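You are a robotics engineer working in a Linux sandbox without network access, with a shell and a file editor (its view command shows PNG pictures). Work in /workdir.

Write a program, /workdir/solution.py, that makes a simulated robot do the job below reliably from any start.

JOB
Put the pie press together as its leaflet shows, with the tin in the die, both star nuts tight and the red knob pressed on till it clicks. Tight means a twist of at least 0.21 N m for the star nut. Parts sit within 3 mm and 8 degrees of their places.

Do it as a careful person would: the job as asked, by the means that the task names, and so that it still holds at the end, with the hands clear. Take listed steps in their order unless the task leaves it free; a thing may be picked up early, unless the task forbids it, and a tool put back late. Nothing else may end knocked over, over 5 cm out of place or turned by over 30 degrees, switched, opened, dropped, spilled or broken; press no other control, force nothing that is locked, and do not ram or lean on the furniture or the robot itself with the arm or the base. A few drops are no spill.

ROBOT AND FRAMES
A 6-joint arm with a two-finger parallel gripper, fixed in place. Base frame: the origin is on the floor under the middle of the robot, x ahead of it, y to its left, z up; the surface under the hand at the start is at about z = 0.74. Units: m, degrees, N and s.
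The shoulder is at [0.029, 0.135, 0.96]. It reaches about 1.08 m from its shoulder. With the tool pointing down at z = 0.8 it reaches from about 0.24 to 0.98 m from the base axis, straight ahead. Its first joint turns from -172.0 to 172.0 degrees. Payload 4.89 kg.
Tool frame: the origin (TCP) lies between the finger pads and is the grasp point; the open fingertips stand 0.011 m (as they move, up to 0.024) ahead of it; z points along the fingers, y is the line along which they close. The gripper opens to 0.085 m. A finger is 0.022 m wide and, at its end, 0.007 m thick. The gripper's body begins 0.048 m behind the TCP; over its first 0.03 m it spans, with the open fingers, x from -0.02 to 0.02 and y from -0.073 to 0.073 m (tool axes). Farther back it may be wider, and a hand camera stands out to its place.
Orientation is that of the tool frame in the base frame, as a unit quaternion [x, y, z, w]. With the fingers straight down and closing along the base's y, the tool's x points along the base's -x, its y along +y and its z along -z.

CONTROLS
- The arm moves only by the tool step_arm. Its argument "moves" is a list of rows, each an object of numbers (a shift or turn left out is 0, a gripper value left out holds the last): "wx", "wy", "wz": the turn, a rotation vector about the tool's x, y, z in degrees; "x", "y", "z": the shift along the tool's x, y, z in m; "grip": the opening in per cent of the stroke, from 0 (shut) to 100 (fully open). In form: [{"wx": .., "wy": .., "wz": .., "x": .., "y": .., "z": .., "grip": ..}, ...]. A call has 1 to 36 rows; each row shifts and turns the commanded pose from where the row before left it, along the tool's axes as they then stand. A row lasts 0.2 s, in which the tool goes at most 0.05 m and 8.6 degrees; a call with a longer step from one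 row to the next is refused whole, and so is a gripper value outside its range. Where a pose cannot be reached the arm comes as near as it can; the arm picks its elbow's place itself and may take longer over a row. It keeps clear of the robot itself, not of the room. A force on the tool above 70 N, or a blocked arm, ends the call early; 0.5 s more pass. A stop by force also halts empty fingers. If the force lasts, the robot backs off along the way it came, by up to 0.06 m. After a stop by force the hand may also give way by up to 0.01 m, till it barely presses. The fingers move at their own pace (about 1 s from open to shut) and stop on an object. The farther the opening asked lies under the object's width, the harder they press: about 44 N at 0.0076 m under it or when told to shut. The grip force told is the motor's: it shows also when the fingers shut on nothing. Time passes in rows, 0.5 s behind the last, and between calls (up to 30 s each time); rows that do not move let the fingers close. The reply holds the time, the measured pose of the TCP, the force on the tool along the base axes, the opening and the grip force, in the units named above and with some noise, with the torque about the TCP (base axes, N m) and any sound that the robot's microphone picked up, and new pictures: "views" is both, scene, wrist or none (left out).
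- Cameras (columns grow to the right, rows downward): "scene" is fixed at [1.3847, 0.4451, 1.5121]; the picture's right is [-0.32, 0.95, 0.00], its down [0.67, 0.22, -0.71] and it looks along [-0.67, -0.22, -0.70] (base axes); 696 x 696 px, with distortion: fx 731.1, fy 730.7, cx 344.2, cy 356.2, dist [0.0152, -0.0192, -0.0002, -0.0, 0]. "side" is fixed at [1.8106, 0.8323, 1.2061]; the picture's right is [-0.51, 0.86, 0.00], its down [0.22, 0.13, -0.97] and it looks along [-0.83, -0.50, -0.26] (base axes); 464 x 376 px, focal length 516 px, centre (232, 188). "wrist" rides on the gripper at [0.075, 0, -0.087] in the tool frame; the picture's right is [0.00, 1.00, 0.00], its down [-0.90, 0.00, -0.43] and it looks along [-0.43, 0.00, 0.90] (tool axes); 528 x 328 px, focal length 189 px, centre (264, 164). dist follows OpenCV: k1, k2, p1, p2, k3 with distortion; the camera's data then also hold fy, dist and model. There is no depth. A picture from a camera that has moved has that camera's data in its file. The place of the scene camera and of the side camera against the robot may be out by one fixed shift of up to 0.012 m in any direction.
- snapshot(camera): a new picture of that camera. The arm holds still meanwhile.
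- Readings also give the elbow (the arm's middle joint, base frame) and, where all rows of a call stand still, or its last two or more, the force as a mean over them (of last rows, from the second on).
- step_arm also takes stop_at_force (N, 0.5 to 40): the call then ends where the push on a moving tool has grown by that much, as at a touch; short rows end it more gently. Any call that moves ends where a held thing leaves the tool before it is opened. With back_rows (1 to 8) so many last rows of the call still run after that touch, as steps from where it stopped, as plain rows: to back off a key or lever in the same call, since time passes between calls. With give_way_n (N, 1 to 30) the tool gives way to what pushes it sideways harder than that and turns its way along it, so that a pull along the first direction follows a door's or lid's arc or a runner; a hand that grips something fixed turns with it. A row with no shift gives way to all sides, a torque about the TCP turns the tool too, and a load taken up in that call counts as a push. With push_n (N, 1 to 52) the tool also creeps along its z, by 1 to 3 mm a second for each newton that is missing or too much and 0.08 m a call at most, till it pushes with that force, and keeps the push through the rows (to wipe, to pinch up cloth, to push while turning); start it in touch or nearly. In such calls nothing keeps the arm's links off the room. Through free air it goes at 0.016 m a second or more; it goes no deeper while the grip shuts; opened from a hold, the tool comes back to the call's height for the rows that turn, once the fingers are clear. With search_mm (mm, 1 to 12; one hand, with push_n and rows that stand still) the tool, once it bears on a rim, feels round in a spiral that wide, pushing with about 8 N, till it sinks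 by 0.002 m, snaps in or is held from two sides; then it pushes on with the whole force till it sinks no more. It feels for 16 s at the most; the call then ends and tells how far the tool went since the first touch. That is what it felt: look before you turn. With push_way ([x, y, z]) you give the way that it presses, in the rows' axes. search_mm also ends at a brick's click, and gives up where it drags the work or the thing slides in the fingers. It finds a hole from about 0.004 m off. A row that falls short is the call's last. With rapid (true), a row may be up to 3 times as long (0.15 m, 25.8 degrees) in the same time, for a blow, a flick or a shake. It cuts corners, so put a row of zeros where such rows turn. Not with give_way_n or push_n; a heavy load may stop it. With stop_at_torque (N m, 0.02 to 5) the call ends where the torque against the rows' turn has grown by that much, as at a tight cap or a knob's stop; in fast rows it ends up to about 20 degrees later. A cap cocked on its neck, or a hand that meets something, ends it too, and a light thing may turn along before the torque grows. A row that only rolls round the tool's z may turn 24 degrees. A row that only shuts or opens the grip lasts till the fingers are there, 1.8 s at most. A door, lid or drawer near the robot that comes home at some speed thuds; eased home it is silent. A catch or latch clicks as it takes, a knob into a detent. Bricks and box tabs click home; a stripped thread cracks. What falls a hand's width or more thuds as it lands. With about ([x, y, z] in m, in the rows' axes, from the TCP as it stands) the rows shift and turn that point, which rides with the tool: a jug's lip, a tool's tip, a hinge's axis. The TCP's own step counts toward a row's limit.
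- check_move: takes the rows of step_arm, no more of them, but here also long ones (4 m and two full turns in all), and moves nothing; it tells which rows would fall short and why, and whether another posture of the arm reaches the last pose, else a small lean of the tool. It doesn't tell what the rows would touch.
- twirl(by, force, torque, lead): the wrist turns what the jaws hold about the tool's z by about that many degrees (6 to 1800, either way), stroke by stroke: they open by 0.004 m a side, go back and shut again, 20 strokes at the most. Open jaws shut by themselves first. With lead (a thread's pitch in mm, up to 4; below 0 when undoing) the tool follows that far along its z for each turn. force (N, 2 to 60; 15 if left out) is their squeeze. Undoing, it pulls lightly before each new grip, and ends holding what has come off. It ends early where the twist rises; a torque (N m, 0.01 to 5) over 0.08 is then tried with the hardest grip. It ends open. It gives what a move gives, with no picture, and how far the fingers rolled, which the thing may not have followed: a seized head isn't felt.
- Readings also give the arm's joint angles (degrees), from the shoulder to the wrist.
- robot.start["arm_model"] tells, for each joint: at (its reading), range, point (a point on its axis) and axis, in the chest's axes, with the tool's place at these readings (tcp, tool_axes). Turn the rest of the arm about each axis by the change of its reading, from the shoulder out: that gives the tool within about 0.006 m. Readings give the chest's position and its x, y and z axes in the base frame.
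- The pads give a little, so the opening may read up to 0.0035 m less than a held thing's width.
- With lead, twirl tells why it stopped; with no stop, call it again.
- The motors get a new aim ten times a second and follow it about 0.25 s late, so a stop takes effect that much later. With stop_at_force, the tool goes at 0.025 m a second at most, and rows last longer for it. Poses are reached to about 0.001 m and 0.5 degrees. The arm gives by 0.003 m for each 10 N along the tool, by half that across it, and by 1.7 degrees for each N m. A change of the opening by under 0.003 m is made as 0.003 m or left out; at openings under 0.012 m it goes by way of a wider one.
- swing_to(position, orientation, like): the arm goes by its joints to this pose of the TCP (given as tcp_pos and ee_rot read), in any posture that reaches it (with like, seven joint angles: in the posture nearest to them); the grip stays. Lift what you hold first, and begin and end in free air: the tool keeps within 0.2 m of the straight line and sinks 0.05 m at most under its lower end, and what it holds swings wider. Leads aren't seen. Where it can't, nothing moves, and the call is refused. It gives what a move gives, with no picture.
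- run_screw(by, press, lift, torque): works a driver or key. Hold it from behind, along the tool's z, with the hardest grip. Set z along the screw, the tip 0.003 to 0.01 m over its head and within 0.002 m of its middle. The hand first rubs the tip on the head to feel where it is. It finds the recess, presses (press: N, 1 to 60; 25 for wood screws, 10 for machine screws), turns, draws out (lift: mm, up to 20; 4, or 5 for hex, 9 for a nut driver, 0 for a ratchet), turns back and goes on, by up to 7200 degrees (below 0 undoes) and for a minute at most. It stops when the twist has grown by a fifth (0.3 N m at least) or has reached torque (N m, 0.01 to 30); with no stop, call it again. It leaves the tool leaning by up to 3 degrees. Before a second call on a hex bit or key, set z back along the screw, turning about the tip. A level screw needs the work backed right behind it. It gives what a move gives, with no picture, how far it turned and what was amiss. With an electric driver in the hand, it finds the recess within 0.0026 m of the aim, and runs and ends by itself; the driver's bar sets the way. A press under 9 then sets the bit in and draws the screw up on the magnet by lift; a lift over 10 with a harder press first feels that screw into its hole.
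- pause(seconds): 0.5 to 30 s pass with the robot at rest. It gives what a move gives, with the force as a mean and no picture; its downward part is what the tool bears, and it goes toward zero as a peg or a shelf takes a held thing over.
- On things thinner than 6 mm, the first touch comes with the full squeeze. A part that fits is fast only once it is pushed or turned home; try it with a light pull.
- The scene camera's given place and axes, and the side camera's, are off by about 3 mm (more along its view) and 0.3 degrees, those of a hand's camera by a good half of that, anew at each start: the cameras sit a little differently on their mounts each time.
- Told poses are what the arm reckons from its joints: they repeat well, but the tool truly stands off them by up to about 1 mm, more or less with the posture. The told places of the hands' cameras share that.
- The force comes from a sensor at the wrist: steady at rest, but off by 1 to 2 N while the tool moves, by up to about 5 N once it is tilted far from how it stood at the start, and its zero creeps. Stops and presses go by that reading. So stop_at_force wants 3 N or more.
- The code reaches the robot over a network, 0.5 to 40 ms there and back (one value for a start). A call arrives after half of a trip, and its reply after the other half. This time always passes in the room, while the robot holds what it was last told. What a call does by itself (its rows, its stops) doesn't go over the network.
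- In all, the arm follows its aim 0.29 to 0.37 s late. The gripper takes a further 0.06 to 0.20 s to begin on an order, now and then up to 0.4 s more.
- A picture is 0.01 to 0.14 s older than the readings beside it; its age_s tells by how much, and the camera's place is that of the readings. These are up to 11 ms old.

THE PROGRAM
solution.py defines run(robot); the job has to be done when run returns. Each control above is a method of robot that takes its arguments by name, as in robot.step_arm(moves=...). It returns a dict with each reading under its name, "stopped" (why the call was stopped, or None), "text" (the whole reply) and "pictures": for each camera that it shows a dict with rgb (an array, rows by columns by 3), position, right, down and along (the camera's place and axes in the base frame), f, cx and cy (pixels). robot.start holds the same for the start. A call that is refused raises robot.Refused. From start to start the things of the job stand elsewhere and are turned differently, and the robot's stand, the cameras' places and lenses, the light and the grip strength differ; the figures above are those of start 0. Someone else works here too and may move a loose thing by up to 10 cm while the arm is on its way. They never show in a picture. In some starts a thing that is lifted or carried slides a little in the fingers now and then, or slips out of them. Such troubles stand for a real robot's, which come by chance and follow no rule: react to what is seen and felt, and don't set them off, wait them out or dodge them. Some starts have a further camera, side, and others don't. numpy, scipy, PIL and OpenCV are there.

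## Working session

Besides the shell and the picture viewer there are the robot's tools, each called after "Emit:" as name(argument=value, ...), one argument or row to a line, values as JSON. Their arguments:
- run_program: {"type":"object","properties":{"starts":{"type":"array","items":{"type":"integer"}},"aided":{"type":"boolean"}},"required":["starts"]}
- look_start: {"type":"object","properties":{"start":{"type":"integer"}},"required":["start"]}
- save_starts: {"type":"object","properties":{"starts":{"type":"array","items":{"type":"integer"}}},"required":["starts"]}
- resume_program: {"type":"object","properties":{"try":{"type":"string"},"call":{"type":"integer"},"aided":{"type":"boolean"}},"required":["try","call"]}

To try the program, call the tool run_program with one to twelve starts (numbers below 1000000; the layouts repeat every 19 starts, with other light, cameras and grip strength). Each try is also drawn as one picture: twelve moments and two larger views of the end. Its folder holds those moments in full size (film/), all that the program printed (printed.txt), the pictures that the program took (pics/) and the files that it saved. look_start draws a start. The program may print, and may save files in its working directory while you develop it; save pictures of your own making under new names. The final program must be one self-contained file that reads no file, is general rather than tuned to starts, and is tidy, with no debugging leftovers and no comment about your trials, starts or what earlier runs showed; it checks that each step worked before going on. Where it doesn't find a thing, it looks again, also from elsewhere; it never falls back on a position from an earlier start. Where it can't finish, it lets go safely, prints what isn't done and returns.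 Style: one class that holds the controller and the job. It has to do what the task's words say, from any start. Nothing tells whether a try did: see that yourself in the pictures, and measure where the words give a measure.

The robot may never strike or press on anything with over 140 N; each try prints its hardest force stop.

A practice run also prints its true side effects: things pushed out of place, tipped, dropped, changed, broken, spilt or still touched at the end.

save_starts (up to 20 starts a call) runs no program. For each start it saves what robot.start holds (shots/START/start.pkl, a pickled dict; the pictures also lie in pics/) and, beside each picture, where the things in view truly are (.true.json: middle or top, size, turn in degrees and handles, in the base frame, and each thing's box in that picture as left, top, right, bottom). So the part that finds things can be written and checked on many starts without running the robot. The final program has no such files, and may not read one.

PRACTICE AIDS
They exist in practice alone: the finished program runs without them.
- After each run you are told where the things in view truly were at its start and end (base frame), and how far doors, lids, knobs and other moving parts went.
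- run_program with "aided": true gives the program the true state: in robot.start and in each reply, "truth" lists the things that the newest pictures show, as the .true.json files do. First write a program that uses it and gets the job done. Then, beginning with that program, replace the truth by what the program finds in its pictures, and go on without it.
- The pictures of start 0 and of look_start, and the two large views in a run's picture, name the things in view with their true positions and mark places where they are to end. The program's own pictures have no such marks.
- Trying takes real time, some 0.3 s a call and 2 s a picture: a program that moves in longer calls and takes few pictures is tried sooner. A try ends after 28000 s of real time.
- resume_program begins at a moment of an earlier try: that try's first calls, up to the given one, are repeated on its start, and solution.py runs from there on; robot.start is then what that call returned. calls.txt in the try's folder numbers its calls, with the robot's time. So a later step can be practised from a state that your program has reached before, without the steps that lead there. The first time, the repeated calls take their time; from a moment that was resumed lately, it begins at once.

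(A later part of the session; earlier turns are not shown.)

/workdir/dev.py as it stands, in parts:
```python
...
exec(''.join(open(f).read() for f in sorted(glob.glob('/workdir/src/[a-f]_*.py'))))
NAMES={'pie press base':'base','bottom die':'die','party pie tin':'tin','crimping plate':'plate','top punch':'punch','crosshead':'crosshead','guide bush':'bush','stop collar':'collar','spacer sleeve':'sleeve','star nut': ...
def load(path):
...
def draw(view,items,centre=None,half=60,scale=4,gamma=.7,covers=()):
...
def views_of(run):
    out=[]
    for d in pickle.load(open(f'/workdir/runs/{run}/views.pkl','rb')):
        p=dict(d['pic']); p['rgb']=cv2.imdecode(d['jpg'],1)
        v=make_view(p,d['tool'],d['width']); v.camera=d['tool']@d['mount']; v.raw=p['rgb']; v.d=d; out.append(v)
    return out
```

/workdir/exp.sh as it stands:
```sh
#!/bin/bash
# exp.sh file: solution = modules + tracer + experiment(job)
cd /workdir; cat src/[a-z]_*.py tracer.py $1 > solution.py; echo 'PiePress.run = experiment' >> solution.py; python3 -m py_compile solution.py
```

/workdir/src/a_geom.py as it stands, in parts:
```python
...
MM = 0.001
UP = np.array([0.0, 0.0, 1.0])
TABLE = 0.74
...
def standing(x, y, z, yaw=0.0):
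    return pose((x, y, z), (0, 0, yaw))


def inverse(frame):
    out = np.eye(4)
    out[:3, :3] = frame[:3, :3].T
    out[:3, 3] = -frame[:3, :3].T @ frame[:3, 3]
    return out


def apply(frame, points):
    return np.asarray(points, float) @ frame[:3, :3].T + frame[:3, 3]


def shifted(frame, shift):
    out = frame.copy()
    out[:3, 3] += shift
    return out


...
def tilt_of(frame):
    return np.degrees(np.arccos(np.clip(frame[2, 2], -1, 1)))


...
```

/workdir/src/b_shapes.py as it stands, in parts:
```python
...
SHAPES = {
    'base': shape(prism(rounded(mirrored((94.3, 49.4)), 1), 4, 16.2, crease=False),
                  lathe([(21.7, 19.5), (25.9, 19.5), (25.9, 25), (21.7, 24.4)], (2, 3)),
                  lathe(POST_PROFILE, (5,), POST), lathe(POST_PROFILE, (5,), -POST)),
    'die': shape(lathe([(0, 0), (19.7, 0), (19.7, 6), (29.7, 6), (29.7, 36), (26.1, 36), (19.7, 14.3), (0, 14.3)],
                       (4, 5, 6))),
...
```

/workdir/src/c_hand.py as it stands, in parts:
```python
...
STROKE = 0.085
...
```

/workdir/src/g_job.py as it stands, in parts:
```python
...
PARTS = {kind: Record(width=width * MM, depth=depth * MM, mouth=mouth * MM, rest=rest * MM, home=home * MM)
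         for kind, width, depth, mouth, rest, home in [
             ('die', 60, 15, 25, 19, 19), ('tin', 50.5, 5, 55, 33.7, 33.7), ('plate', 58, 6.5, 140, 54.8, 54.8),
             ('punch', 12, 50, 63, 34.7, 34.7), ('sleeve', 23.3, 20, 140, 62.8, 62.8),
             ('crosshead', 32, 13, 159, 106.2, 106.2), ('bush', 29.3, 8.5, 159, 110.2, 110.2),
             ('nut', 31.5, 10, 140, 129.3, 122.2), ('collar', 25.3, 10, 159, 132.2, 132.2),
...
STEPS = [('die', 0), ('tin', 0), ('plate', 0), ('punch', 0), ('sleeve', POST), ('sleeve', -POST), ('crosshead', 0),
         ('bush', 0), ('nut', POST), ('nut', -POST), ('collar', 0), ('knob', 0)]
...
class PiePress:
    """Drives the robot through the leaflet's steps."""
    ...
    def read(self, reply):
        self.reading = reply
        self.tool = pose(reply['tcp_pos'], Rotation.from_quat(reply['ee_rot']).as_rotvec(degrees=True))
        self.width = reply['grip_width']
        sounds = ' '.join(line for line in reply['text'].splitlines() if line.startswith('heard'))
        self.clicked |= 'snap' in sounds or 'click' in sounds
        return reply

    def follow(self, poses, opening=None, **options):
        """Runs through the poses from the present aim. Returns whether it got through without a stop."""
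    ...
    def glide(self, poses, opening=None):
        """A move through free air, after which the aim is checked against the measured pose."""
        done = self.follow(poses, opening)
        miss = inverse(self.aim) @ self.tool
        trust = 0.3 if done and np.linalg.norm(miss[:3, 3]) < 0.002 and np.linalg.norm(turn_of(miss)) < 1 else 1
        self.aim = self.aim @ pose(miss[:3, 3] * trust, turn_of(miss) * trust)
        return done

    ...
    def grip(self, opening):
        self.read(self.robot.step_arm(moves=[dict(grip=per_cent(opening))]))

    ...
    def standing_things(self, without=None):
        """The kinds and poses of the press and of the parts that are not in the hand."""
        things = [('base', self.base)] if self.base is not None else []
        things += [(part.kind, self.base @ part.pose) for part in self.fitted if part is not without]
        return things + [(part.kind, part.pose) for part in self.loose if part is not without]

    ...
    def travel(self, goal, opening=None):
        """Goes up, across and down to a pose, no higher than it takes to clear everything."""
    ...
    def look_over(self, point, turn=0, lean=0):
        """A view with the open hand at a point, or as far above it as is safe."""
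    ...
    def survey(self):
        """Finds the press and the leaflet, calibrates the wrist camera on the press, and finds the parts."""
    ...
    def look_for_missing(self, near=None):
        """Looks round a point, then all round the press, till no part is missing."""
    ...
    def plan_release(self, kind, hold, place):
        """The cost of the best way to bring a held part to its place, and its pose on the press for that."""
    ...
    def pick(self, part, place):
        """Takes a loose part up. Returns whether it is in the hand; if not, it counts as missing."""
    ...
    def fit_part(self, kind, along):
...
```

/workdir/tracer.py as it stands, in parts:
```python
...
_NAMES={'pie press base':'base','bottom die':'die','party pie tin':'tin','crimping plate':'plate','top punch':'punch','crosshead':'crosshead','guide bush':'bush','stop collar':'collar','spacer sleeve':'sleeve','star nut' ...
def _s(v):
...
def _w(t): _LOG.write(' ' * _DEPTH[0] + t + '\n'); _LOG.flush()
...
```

```bash
cd /workdir && sed -n 92,150p runs/013_start10/log.txt | cut -c1-200; echo ....; sed -n 188,203p runs/013_start10/log.txt | cut -c1-420
```

```text
  #39 t83 st1 <1000.3 120.0 827.5 h0.1 l9.9> F(-0.3 0.7 0.3) M(-0.10 -0.03 -0.03) w62.4 g0 
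  #40 t86 st13,force=5 <1000.6 119.8 776.0 h0.1 l9.9> F(-0.1 0.6 0.1) M(-0.08 0.02 -0.01) w62.4 g0 
  V16 #41 <1000.7 119.8 776.2 h0.1 l9.9> 
  refine tin -> (<1004.4 119.9 739.9 y0.0 t0.0> 0.5699 210)
  #42 t89 st1 <1000.5 119.5 776.8 h0.1 l9.9> F(-0.1 0.4 0.6) M(-0.03 -0.04 -0.03) w50.4 g21 
  V17 #43 <1000.5 119.6 776.8 h0.1 l9.9> 
  refine tin -> (<1004.4 119.3 739.9 y-0.0 t0.0> 0.5599 198)
  #44 t92 st7 <1000.5 119.6 836.6 h0.1 l10.0> F(-0.1 0.5 -0.3) M(-0.07 -0.01 -0.03) w50.4 g22 
 = True
 insert <0.0 0.0 33.7 y0.0 t0.0>
  travel <725.9 175.1 851.8 h0.2 l9.9>
   #45 t94 st18 <961.2 120.9 951.0 h0.0 l9.9> F(-0.3 0.5 -0.4) M(-0.09 -0.07 -0.02) w44.5 g0 heard: thud | stopped in row 6: the held thing left the tool; the commanded pose is now the measured one
 = False
 look_for_missing [0.9612, 0.1209, 0.951]
  travel <941.4 118.2 920.0 h-0.8 l0.0> 0.085
   #46 t96 st5 <941.0 118.2 920.0 h-1.0 l0.3> F(0.0 -0.2 0.6) M(0.01 -0.01 -0.01) w85.1 g0 
  V18 #47 <941.1 118.2 920.1 h-0.9 l0.3> 
  take_stock (V18)
   candidates tin -> ((0.7099 <912.1 40.5 739.9 y0.0 t0.0>) (0.279 <1051.5 190.5 739.9 y0.0 t0.0>) (0.1917 <884.5 354.7 739.9 y0.0 t0.0>))
 pick tin <0.0 0.0 33.7 y0.0 t0.0>
  plan_grasp tin <0.0 0.0 33.7 y0.0 t0.0>
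  = <0.0 0.0 36.2 h-0.0 l0.0>
  travel <912.1 40.5 836.0 h0.0 l0.0> 0.0625
   #48 t100 st8 <912.5 40.1 836.2 h-0.0 l0.0> F(0.4 0.3 0.5) M(-0.05 0.03 0.01) w63.2 g0 
  V19 #49 <912.2 40.2 836.3 h0.1 l0.0> 
  refine tin -> (<912.7 40.8 739.9 y-0.0 t0.0> 0.6527 186)
  #50 t101 st1 <912.9 41.4 827.9 h-0.0 l0.1> F(0.5 -0.1 0.6) M(0.01 0.05 -0.01) w63.2 g0 
  #51 t104 st13,force=5 <913.4 40.6 775.9 h-0.0 l0.0> F(0.7 0.1 0.5) M(-0.02 0.08 0.00) w63.2 g0 
  V20 #52 <913.4 40.6 776.2 h0.1 l0.0> 
  refine tin -> (<913.2 40.5 739.9 y-0.0 t0.0> 0.4325 200)
  #53 t107 st1 <913.4 40.6 776.4 h-0.0 l0.1> F(0.5 -0.1 0.6) M(-0.01 0.06 0.00) w50.4 g22 
  V21 #54 <913.4 40.6 776.4 h0.1 l0.0> 
  refine tin -> (<913.9 41.3 739.9 y0.0 t0.0> 0.4158 193)
  #55 t109 st1 <913.4 40.5 776.4 h-0.0 l0.1> F(0.5 -0.0 0.5) M(0.01 0.06 0.00) w63.2 g0 
  #56 t111 st7 <912.9 40.6 836.0 h-0.0 l0.1> F(-0.1 0.1 -0.2) M(-0.01 -0.01 -0.02) w63.2 g0 
 = False
 look_for_missing [0.9129, 0.0406, 0.836]
  travel <912.9 40.6 920.0 h-6.3 l0.0> 0.085
   #57 t113 st6 <912.8 40.6 920.2 h-6.3 l0.3> F(0.3 0.0 -0.2) M(-0.01 0.04 -0.01) w85.1 g0 
  V22 #58 <912.8 40.6 920.1 h-6.2 l0.3> 
  take_stock (V22)
   candidates tin -> ((0.622 <911.8 41.4 739.9 y0.0 t0.0>) (0.367 <1116.3 133.3 739.9 y-0.0 t0.0>) (0.2166 <1131.0 133.0 739.9 y0.0 t0.0>))
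 pick tin <0.0 0.0 33.7 y0.0 t0.0>
  plan_grasp tin <0.0 0.0 33.7 y0.0 t0.0>
  = <0.0 0.0 36.2 h-0.0 l0.0>
  travel <911.8 41.4 836.0 h0.0 l0.0> 0.0625
   #59 t116 st6 <912.0 41.4 835.9 h-0.1 l0.3> F(0.0 0.6 0.4) M(-0.10 0.00 0.01) w63.2 g0 
  V23 #60 <912.0 41.4 836.2 h-0.0 l0.3> 
  refine tin -> (<912.7 40.9 739.9 y-0.0 t0.0> 0.696 186)
  #61 t118 st1 <912.2 41.4 828.4 h-0.1 l0.3> F(0.3 0.1 0.7) M(0.00 0.04 -0.01) w63.2 g0 
  #62 t121 st14,force=5 <913.0 41.1 776.3 h-0.1 l0.3> F(0.1 0.3 0.5) M(-0.05 0.02 0.00) w63.2 g0 
  V24 #63 <913.0 41.1 776.4 h-0.0 l0.2> 
  refine tin -> (<913.7 41.1 739.9 y-0.0 t0.0> 0.4547 200)
  #64 t124 st1 <912.9 41.1 776.6 h-0.1 l0.4> F(0.4 0.1 0.5) M(0.02 0.02 0.00) w50.4 g21 
  V25 #65 <912.9 41.1 776.6 h-0.0 l0.4> 
  refine tin -> (<913.5 41.6 739.9 y0.0 t0.0> 0.4393 193)
  #66 t127 st7 <912.9 41.5 836.7 h-0.1 l0.5> F(0.3 -0.5 -0.2) M(0.07 0.05 -0.02) w50.4 g22 
 = True
 insert <0.0 0.0 33.7 y0.0 t0.0>
....
   #83 t157 st11 <728.8 174.8 921.1 h0.6 l0.1> F(0.1 0.2 -1.4) M(-0.04 0.03 -0.02) w57.9 g29 
  V32 #84 <728.9 175.0 921.0 h0.5 l0.1> <729.4 174.6 899.8 y0.1 t0.2>[('plate', [0.729, 0.175, 0.904], 0.899, -180.0, 0)]
  fit  -> ([0.00018, -0.0, 8e-05, -0.4294] 0.5862 243)
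  fit  -> ([0.00141, 0.0002, -0.00026, -2.407] 0.6038 240)
  #85 t160 st5 <728.8 175.2 905.3 h0.6 l0.1> F(-0.2 -0.1 -0.9) M(0.02 -0.04 -0.01) w57.9 g29 
  #86 t164 st36,force=5 <729.7 174.8 876.5 h0.5 l0.1> F(1.0 -0.2 -1.0) M(0.00 0.04 -0.03) w57.9 g28 stopped in row 21: FORCE, as far along as the tool got
  #87 t173 st5,ush_n=8,h_way=(0.002253 -0.002961 1),ch_mm=3.5 <730.7 174.7 815.9 h-0.0 l0.2> F(1.1 -1.1 3.0) M(0.01 -0.04 -0.02) w57.9 g29 the tool went since the first touch: [0.001, -0.0001, -0.0001] | stopped in row 5: it sank and bears again, or is held from two sides; the commanded pose is now the measured one
  #88 t174 st4,force=5 <730.8 173.1 816.0 h-0.5 l0.7> F(0.3 -1.1 -1.4) M(0.02 0.05 -0.05) w58.4 g26 stops so far: 1, the hardest at 70 N | stopped in row 3: the force on the tool passed its limit at 70 N (the readings are from after the stop); the commanded pose is now the measured one
  V33 #89 <731.0 173.3 816.9 h-0.3 l0.8> <731.6 172.6 795.7 y-0.8 t0.9>[('plate', [0.73, 0.173, 0.805], 0.796, 180.0, 8)]
  fit  -> ([0.00018, -0.0, 8e-05, -0.4294] 0.5862 243)
  fit  -> ([0.00104, -2e-05, -0.00185, -0.6979] 0.3846 242)
  #90 t176 st1 <731.0 173.3 816.9 h-0.5 l0.8> F(0.3 -0.2 -0.2) M(0.00 0.02 -0.02) w70.4 g0 stops so far: 1, the hardest at 70 N
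  #91 t178 st6 <730.8 173.8 866.9 h-0.5 l0.8> F(0.1 0.1 -0.2) M(-0.01 0.01 -0.02) w70.4 g0 stops so far: 1, the hardest at 70 N
 = True
= plate
height_off plate
```

```bash
cd /workdir && cat > t10.py <<'E'
from dev import *
import sys
ims=[]
for run,ids,name in (('013_start5',(58,59,60),'guide bush'),('013_start8',(24,25),'crimping plate'),('013_start7',(None,),'guide bush'),('013_start10',(None,),'party pie tin')):
    V=views_of(run)
    if ids[0] is None:
        log=open(f'runs/{run}/log.txt').read(); i=log.index('left the tool'); import re
        ids=(int(re.search(r'V(\d+) #',log[i:]).group(1)),)
    for i in ids:
        v=V[i]
        print(run,i,[t for t in v.d['truth'] if t['name']==name])
        ims.append(cv2.resize(draw(v,[],scale=1),(528,328)))
while len(ims)%3: ims.append(ims[0]*0)
cv2.imwrite('v/a.png',np.vstack([np.hstack(ims[k:k+3]) for k in range(0,len(ims),3)]))
E
python3 t10.py
```

```text
013_start5 58 []
013_start5 59 []
013_start5 60 []
013_start8 24 [{'name': 'crimping plate', 'centre': [0.694, 0.294, 0.744], 'size': [0.176, 0.058, 0.008], 'yaw': 156.0, 'tilt': 180, 'foot_top_z': [0.74, 0.748]}]
013_start8 25 [{'name': 'crimping plate', 'centre': [0.694, 0.294, 0.744], 'size': [0.176, 0.058, 0.008], 'yaw': 156.0, 'tilt': 180, 'foot_top_z': [0.74, 0.748]}]
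013_start7 57 [{'name': 'guide bush', 'centre': [0.344, -0.568, 0.751], 'size': [0.03, 0.029, 0.022], 'yaw': 132.0, 'tilt': 0, 'foot_top_z': [0.74, 0.762]}]
013_start10 18 [{'name': 'party pie tin', 'centre': [0.913, 0.041, 0.751], 'size': [0.051, 0.051, 0.021], 'yaw': -68.0, 'tilt': 0, 'foot_top_z': [0.74, 0.761]}]
```

View /workdir/v/a.png

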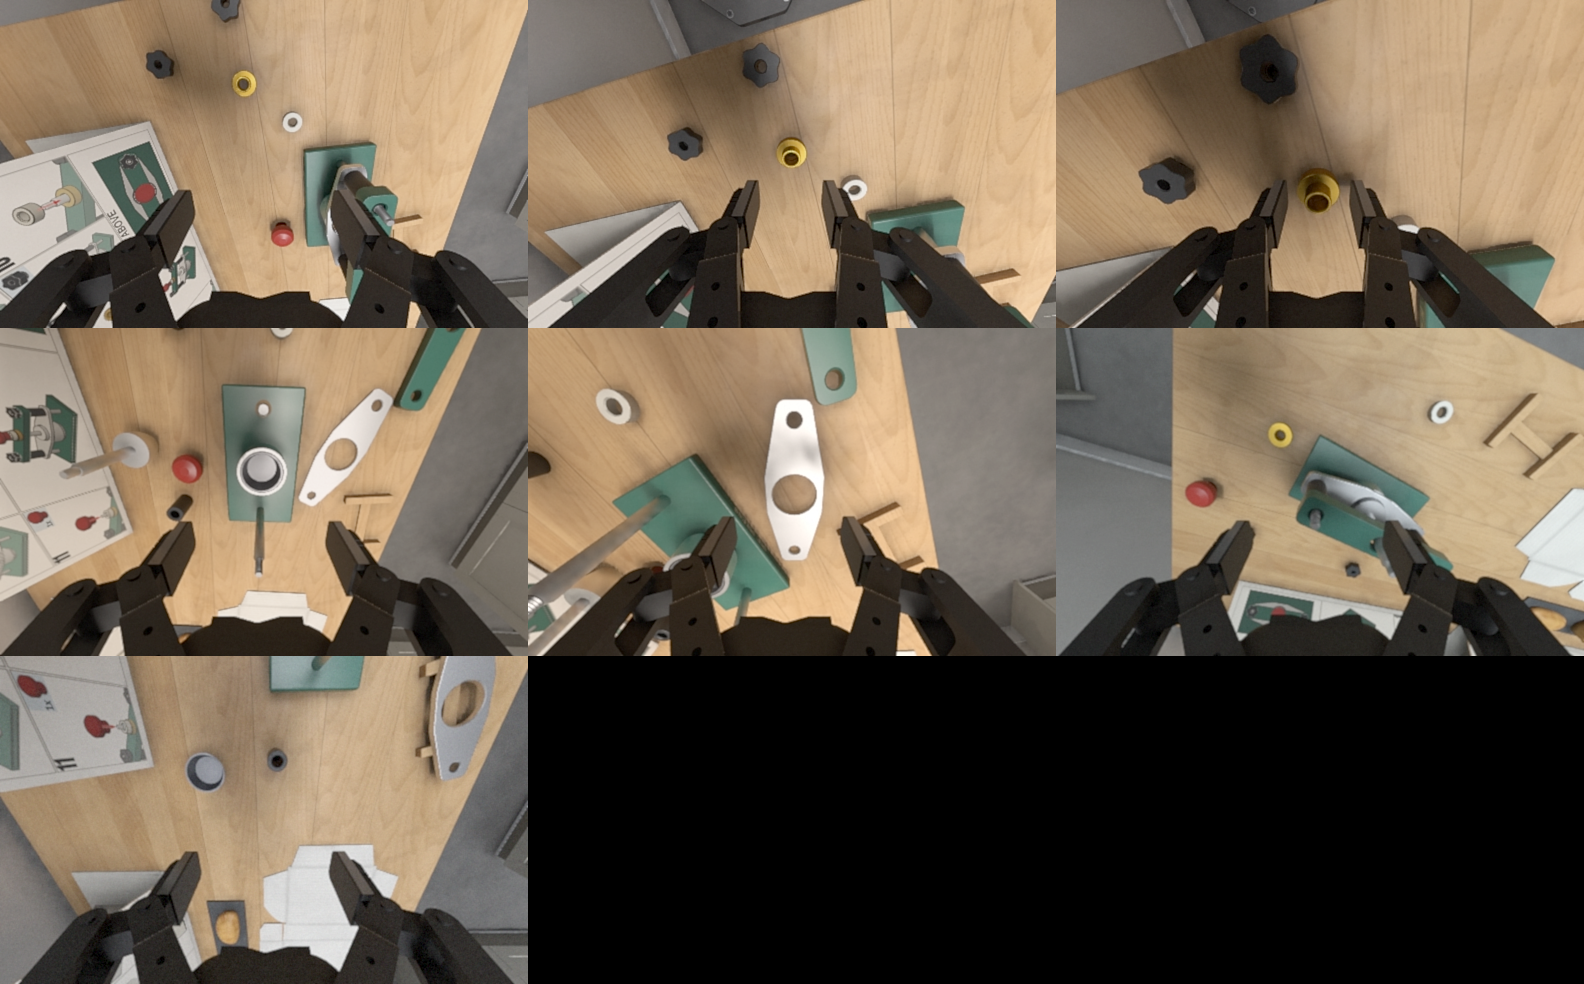

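```bash
cd /workdir
cat > t11.py <<'E'
from dev import *
import sys
for run in sys.argv[1:]:
    D=pickle.load(open(f'runs/{run}/views.pkl','rb')); out=[]
    for i,d in enumerate(D):
        if d['held'] and d['truth']:
            k,h=d['held']; P=d['tool']@h; c=apply(P,(0,0,SHAPES[k].height/2))
            for t in d['truth']:
                if NAMES.get(t['name'])==k and np.linalg.norm(c-t['centre'])<.03:
                    e=d['tool'][:3,:3].T@(np.array(t['centre'])-c)*1000
                    if np.abs(e).max()>1.6 or abs(t.get('tilt',0)-tilt_of(P))>1.6: out.append('V%d %s %s tilt %s/%.0f'%(i,k,np.round(e,1),t.get('tilt'),tilt_of(P)))
    print(run,'; '.join(out))
E
python3 t11.py 013_start{4,5,6,7,8,10,12,13,16,18} 012_start{0,2,3}; sed -n 192,215p runs/013_start13/log.txt | cut -c1-330
```

```text
013_start4 
013_start5 
013_start6 V24 plate [ 1.7  0.5 -0. ] tilt 0/0; V25 plate [ 1.9  1.  -0.1] tilt 0/0
013_start7 V39 sleeve [ 1.5 -0.8 -1.8] tilt 0/0
013_start8 
013_start10 V33 plate [ 1.6  0.3 -5.4] tilt 8/1; V51 sleeve [ 0.3  0.7 -1.7] tilt 1/0
013_start12 
013_start13 V33 punch [ 0.9  0.3 29.2] tilt 2/0; V34 punch [-1.  -0.5 17.9] tilt 1/0; V57 crosshead [ 0.  -0.5  2. ] tilt 0/0
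013_start16 
013_start18 
012_start0 
012_start2 
012_start3 
  travel <679.2 125.4 920.0 h-0.1 l0.3>
   #84 t164 st14 <679.8 125.7 920.3 h-0.2 l0.1> F(-0.1 -0.5 -1.4) M(0.08 -0.05 -0.01) w12.1 g25 
  V33 #85 <679.8 125.7 920.5 h-0.1 l0.1> <680.1 125.7 823.2 y0.0 t0.2>[('punch', [0.679, 0.126, 0.856], 0.794, 112.0, 2)]
  fit  -> ([0.00096, 2e-05, 0.00033, -1.006] 0.8117 148)
  fit  -> ([0.00311, 0.00064, 0.00231, 0.8263] 0.4647 175)
  #86 t167 st5 <679.6 126.2 904.1 h-0.2 l0.0> F(-0.4 0.1 -1.4) M(-0.03 -0.08 0.02) w12.1 g25 
  #87 t168 st25,force=5 <679.8 126.1 901.1 h-0.2 l0.2> F(0.0 -0.4 0.5) M(0.06 -0.03 0.00) w12.1 g25 stopped in row 5: FORCE, as far along as the tool got
  #88 t186 st5,ush_n=8,h_way=(-0.002956 -0.0008439 1),ch_mm=3.5 <679.8 125.5 897.5 h-0.7 l0.4> F(-0.5 -0.6 6.3) M(0.14 -0.08 0.02) w12.1 g25 the tool went since the first touch: [0.0, -0.0007, -0.0033]
  #89 t187 st21,force=5 <680.0 125.3 897.5 h0.1 l0.3> F(-0.3 -0.3 0.8) M(0.08 -0.04 0.00) w12.1 g25 stopped in row 3: FORCE, as far along as the tool got
  #90 t204 st5,ush_n=8,h_way=(-0.002956 -0.0008439 1),ch_mm=3.5 <679.5 125.9 894.4 h1.1 l0.3> F(-0.1 -0.2 6.3) M(-0.09 -0.11 -0.02) w12.1 g25 the tool went since the first touch: [-0.0001, 0.0011, -0.0028]
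  #91 t205 st19,force=5 <679.3 125.7 894.4 h0.2 l0.2> F(0.0 -0.8 0.0) M(0.10 -0.12 -0.01) w11.6 g25 stopped in row 3: FORCE, as far along as the tool got
  #92 t223 st5,ush_n=8,h_way=(-0.002956 -0.0008439 1),ch_mm=3.5 <678.4 125.2 892.1 h-1.0 l0.3> F(-0.2 -1.1 6.3) M(0.18 -0.06 -0.01) w12.1 g24 the tool went since the first touch: [-0.0008, -0.0012, -0.0023]
  #93 t224 st17,force=5 <678.5 125.5 892.0 h-0.0 l0.3> F(0.2 -0.5 0.6) M(0.13 -0.09 -0.03) w11.6 g24 stopped in row 3: FORCE, as far along as the tool got
  #94 t241 st5,ush_n=8,h_way=(-0.002956 -0.0008439 1),ch_mm=3.5 <677.1 124.8 890.2 h-1.0 l0.4> F(0.2 -0.2 6.2) M(0.09 -0.09 -0.03) w12.1 g25 the tool went since the first touch: [-0.0015, 0.0001, -0.0018]
  V34 #95 <677.1 124.9 890.2 h-0.9 l0.5> <677.0 124.1 792.9 y-0.8 t0.4>[('punch', [0.678, 0.124, 0.837], 0.775, 127.0, 1)]
  fit  -> ([0.00096, 2e-05, 0.00033, -1.006] 0.8117 148)
  fit  -> ([0.00223, 0.00023, 0.00059, -1.992] 0.5828 158)
  #96 t244 st5 <676.6 125.3 929.1 h-0.0 l0.5> F(-0.2 -0.4 -1.9) M(0.06 -0.02 -0.02) w12.1 g25 
 = False
 put_back 
  travel <515.9 170.3 857.0 h-0.1 l0.3>
   #97 t247 st16 <516.2 170.4 856.7 h0.0 l0.3> F(-0.1 -0.7 -1.4) M(0.10 0.00 -0.01) w12.1 g25 
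  #98 t249 st19,force=5 <516.3 170.6 855.5 h-0.0 l0.2> F(0.0 -0.5 -0.1) M(0.10 -0.01 0.01) w12.1 g24 stopped in row 4: FORCE, as far along as the tool got
  #99 t250 st1 <516.3 170.6 855.5 h0.0 l0.3> F(-0.2 -0.4 0.2) M(0.07 -0.02 0.00) w24.0 g0 
```

```bash
cd /workdir && cat > t12.py <<'E'
from dev import *
V=views_of('013_start8')
ims=[]
for i,P in ((21,standing(.7961,.3462,.7518,10.9)),(22,standing(.7961,.3462,.7518,10.9)),(25,standing(.694,.294,.74,156)),(27,standing(.694,.294,.74,156))):
    ims.append(draw(V[i],[],apply(P,(0,0,0)) + (V[i].camera[:3,3]-P[:3,3])*[.3,.3,0],half=95,scale=2,gamma=1.6))
cv2.imwrite('v/a.png',np.hstack(ims))
E
python3 t12.py; ls v pics | head -40
```

```text
pics:

v:
a.png
a0.png
a1.png
leaf.png
sc0.png
sc1.png
sc2.png
sc3.png
sc4.png
```

View /workdir/v/a.png

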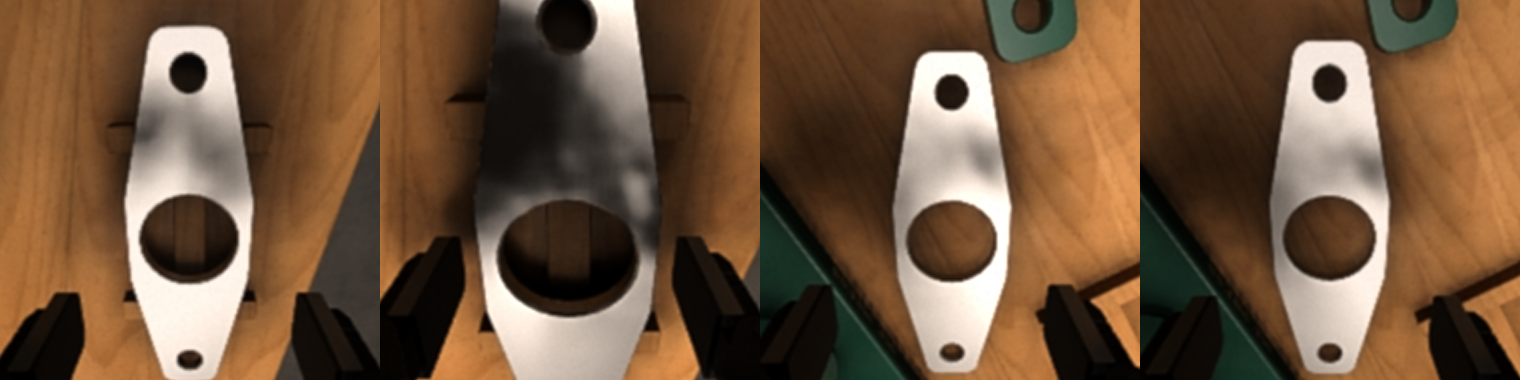

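View /workdir/v/leaf.png

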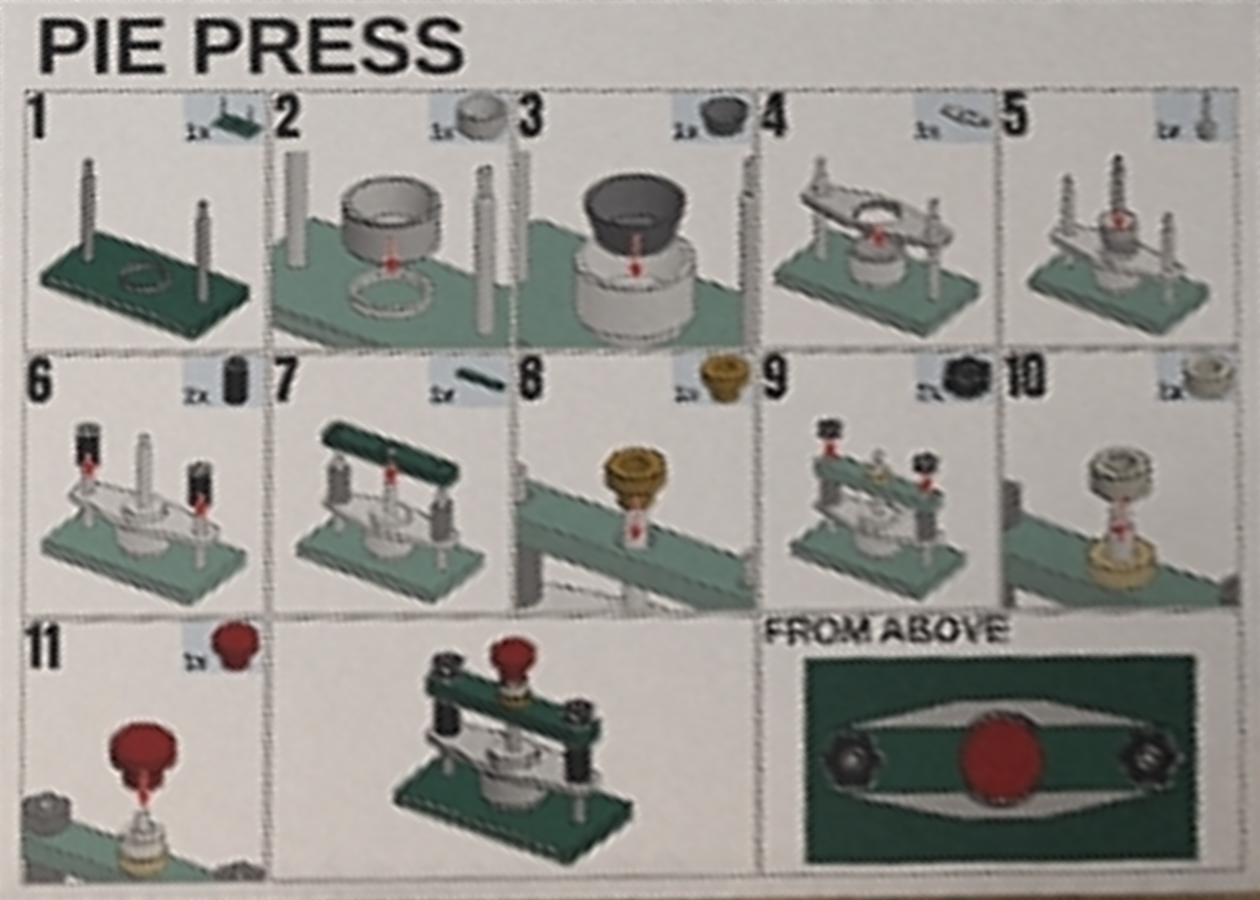

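```bash
cd /workdir
cat > x2.py <<'E'
def experiment(j):
    import os, re
    r = j.robot
    seed = int(abs(r.start['truth'][0]['centre'][0] * 1e3 + r.start['truth'][0]['centre'][1] * 1e6))
    rng = np.random.default_rng(seed)
    m = re.search(r'start(\d+)', os.getcwd()); _w('cwd ' + os.getcwd())
    k = {4: 0, 6: 0, 12: 2, 16: 3, 18: 4, 0: 6, 3: 6, 9: 7, 11: 0, 14: 4}.get(int(m.group(1)), 0) if m else int(rng.choice([0, 0, 2, 3, 4, 6, 7]))
    j.survey(); drops = []
    def truth(kind):
        r.step_arm(moves=[{}], views='both')
        return [t for t in r.truth if _NAMES.get(t['name']) == kind]
    def fallen(kind, ts):
        known = [f for kk, f in j.standing_things() if kk == kind] + [standing(*d['t']['centre']) for d in drops if d['kind'] == kind and d['t']]
        ts = [t for t in ts if all(np.hypot(*(f[:2, 3] - t['centre'][:2])) > .006 for f in known)]
        return ts[0] if ts else None
    for i, (kind, along) in enumerate(STEPS):
        if i < k:
            j.fit_part(kind, along); continue
        try:
            place = standing(along * MM, 0, PARTS[kind].rest)
            part = None
            for _ in range(2):
                part = next((p for p in j.loose if p.kind == kind), None)
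                if part is None or j.pick(part, place): break
                j.look_for_missing(j.tool[:3, 3])
            if not j.held: _w('NOPICK ' + kind); j.fitted_dummy = 1; continue
            frame = j.plan_release(kind, part.hold, place)[1]
            goal = shifted(j.base @ frame @ inverse(part.hold), UP * (PARTS[kind].mouth - PARTS[kind].rest + .02))
            path = []; glide = j.glide; j.glide = lambda poses, opening=None: path.extend(poses); j.travel(goal); del j.glide
            top = [n for n, p in enumerate(path) if p[2, 3] > max(q[2, 3] for q in path) - .03]
            n = int(rng.choice(top))
            j.glide(path[:n - 1] if n > 1 else path[:1])
            at = j.tool[:3, 3].copy()
            j.follow(path[max(n - 1, 1):n + 2] or [path[-1]], PARTS[kind].width + .012); j.aim = j.tool; j.held = None
            j.read(r.pause(seconds=1.5)); j.grip(STROKE)
            first = len(_VIEWS)
            j.look_over(at * (1, 1, 0) + UP * (TABLE + .2))
            t1 = fallen(kind, truth(kind)); j.read(r.pause(seconds=2)); t = fallen(kind, truth(kind))
            if t is None:
                j.look_over(at * (1, 1, 0) + UP * (TABLE + .3), 70); t = fallen(kind, truth(kind))
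            if t and t['centre'][2] > .7 and np.hypot(*(np.array(t['centre'][:2]) - j.base[:2, 3])) < .5:
                c = np.array(t['centre']) + rng.normal(0, .004, 3) * (1, 1, 0)
                for turn in (0, 120, -120):
                    j.look_over(c * (1, 1, 0) + UP * (t['foot_top_z'][1] + .055), turn, 10)
                t = fallen(kind, [u for u in r.truth if _NAMES.get(u['name']) == kind]) or t
                j.unknown = np.vstack([j.unknown, np.array(t['centre']) + (rng.random((60, 3)) - .5) * (max(t['size']), max(t['size']), t['foot_top_z'][1] - t['foot_top_z'][0])])
            drops.append(dict(kind=kind, k=k, at=at, t1=t1, t=t, views=list(range(first, len(_VIEWS))), base=j.base))
            pickle.dump(drops, open('drops.pkl', 'wb'))
            _w('DROP %s %s %s' % (kind, _s(at), t))
        except RuntimeError as e:
            _w('ERR %s' % e)
        finally:
            gone.append(kind)
gone = []
def _missing(self):
    kinds = [kind for kind, _ in STEPS]
    for kind in [p.kind for p in self.loose + self.fitted + ([self.held] if self.held else [])] + gone:
        if kind in kinds: kinds.remove(kind)
    return kinds
PiePress.missing = _missing
E
./exp.sh x2.py && head -3 runs/013_start4/printed.txt; grep -c . runs/013_start4/log.txt; tail -1 runs/013_start*/log.txt | grep END
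```

```text
657tail: option used in invalid context -- 1
```

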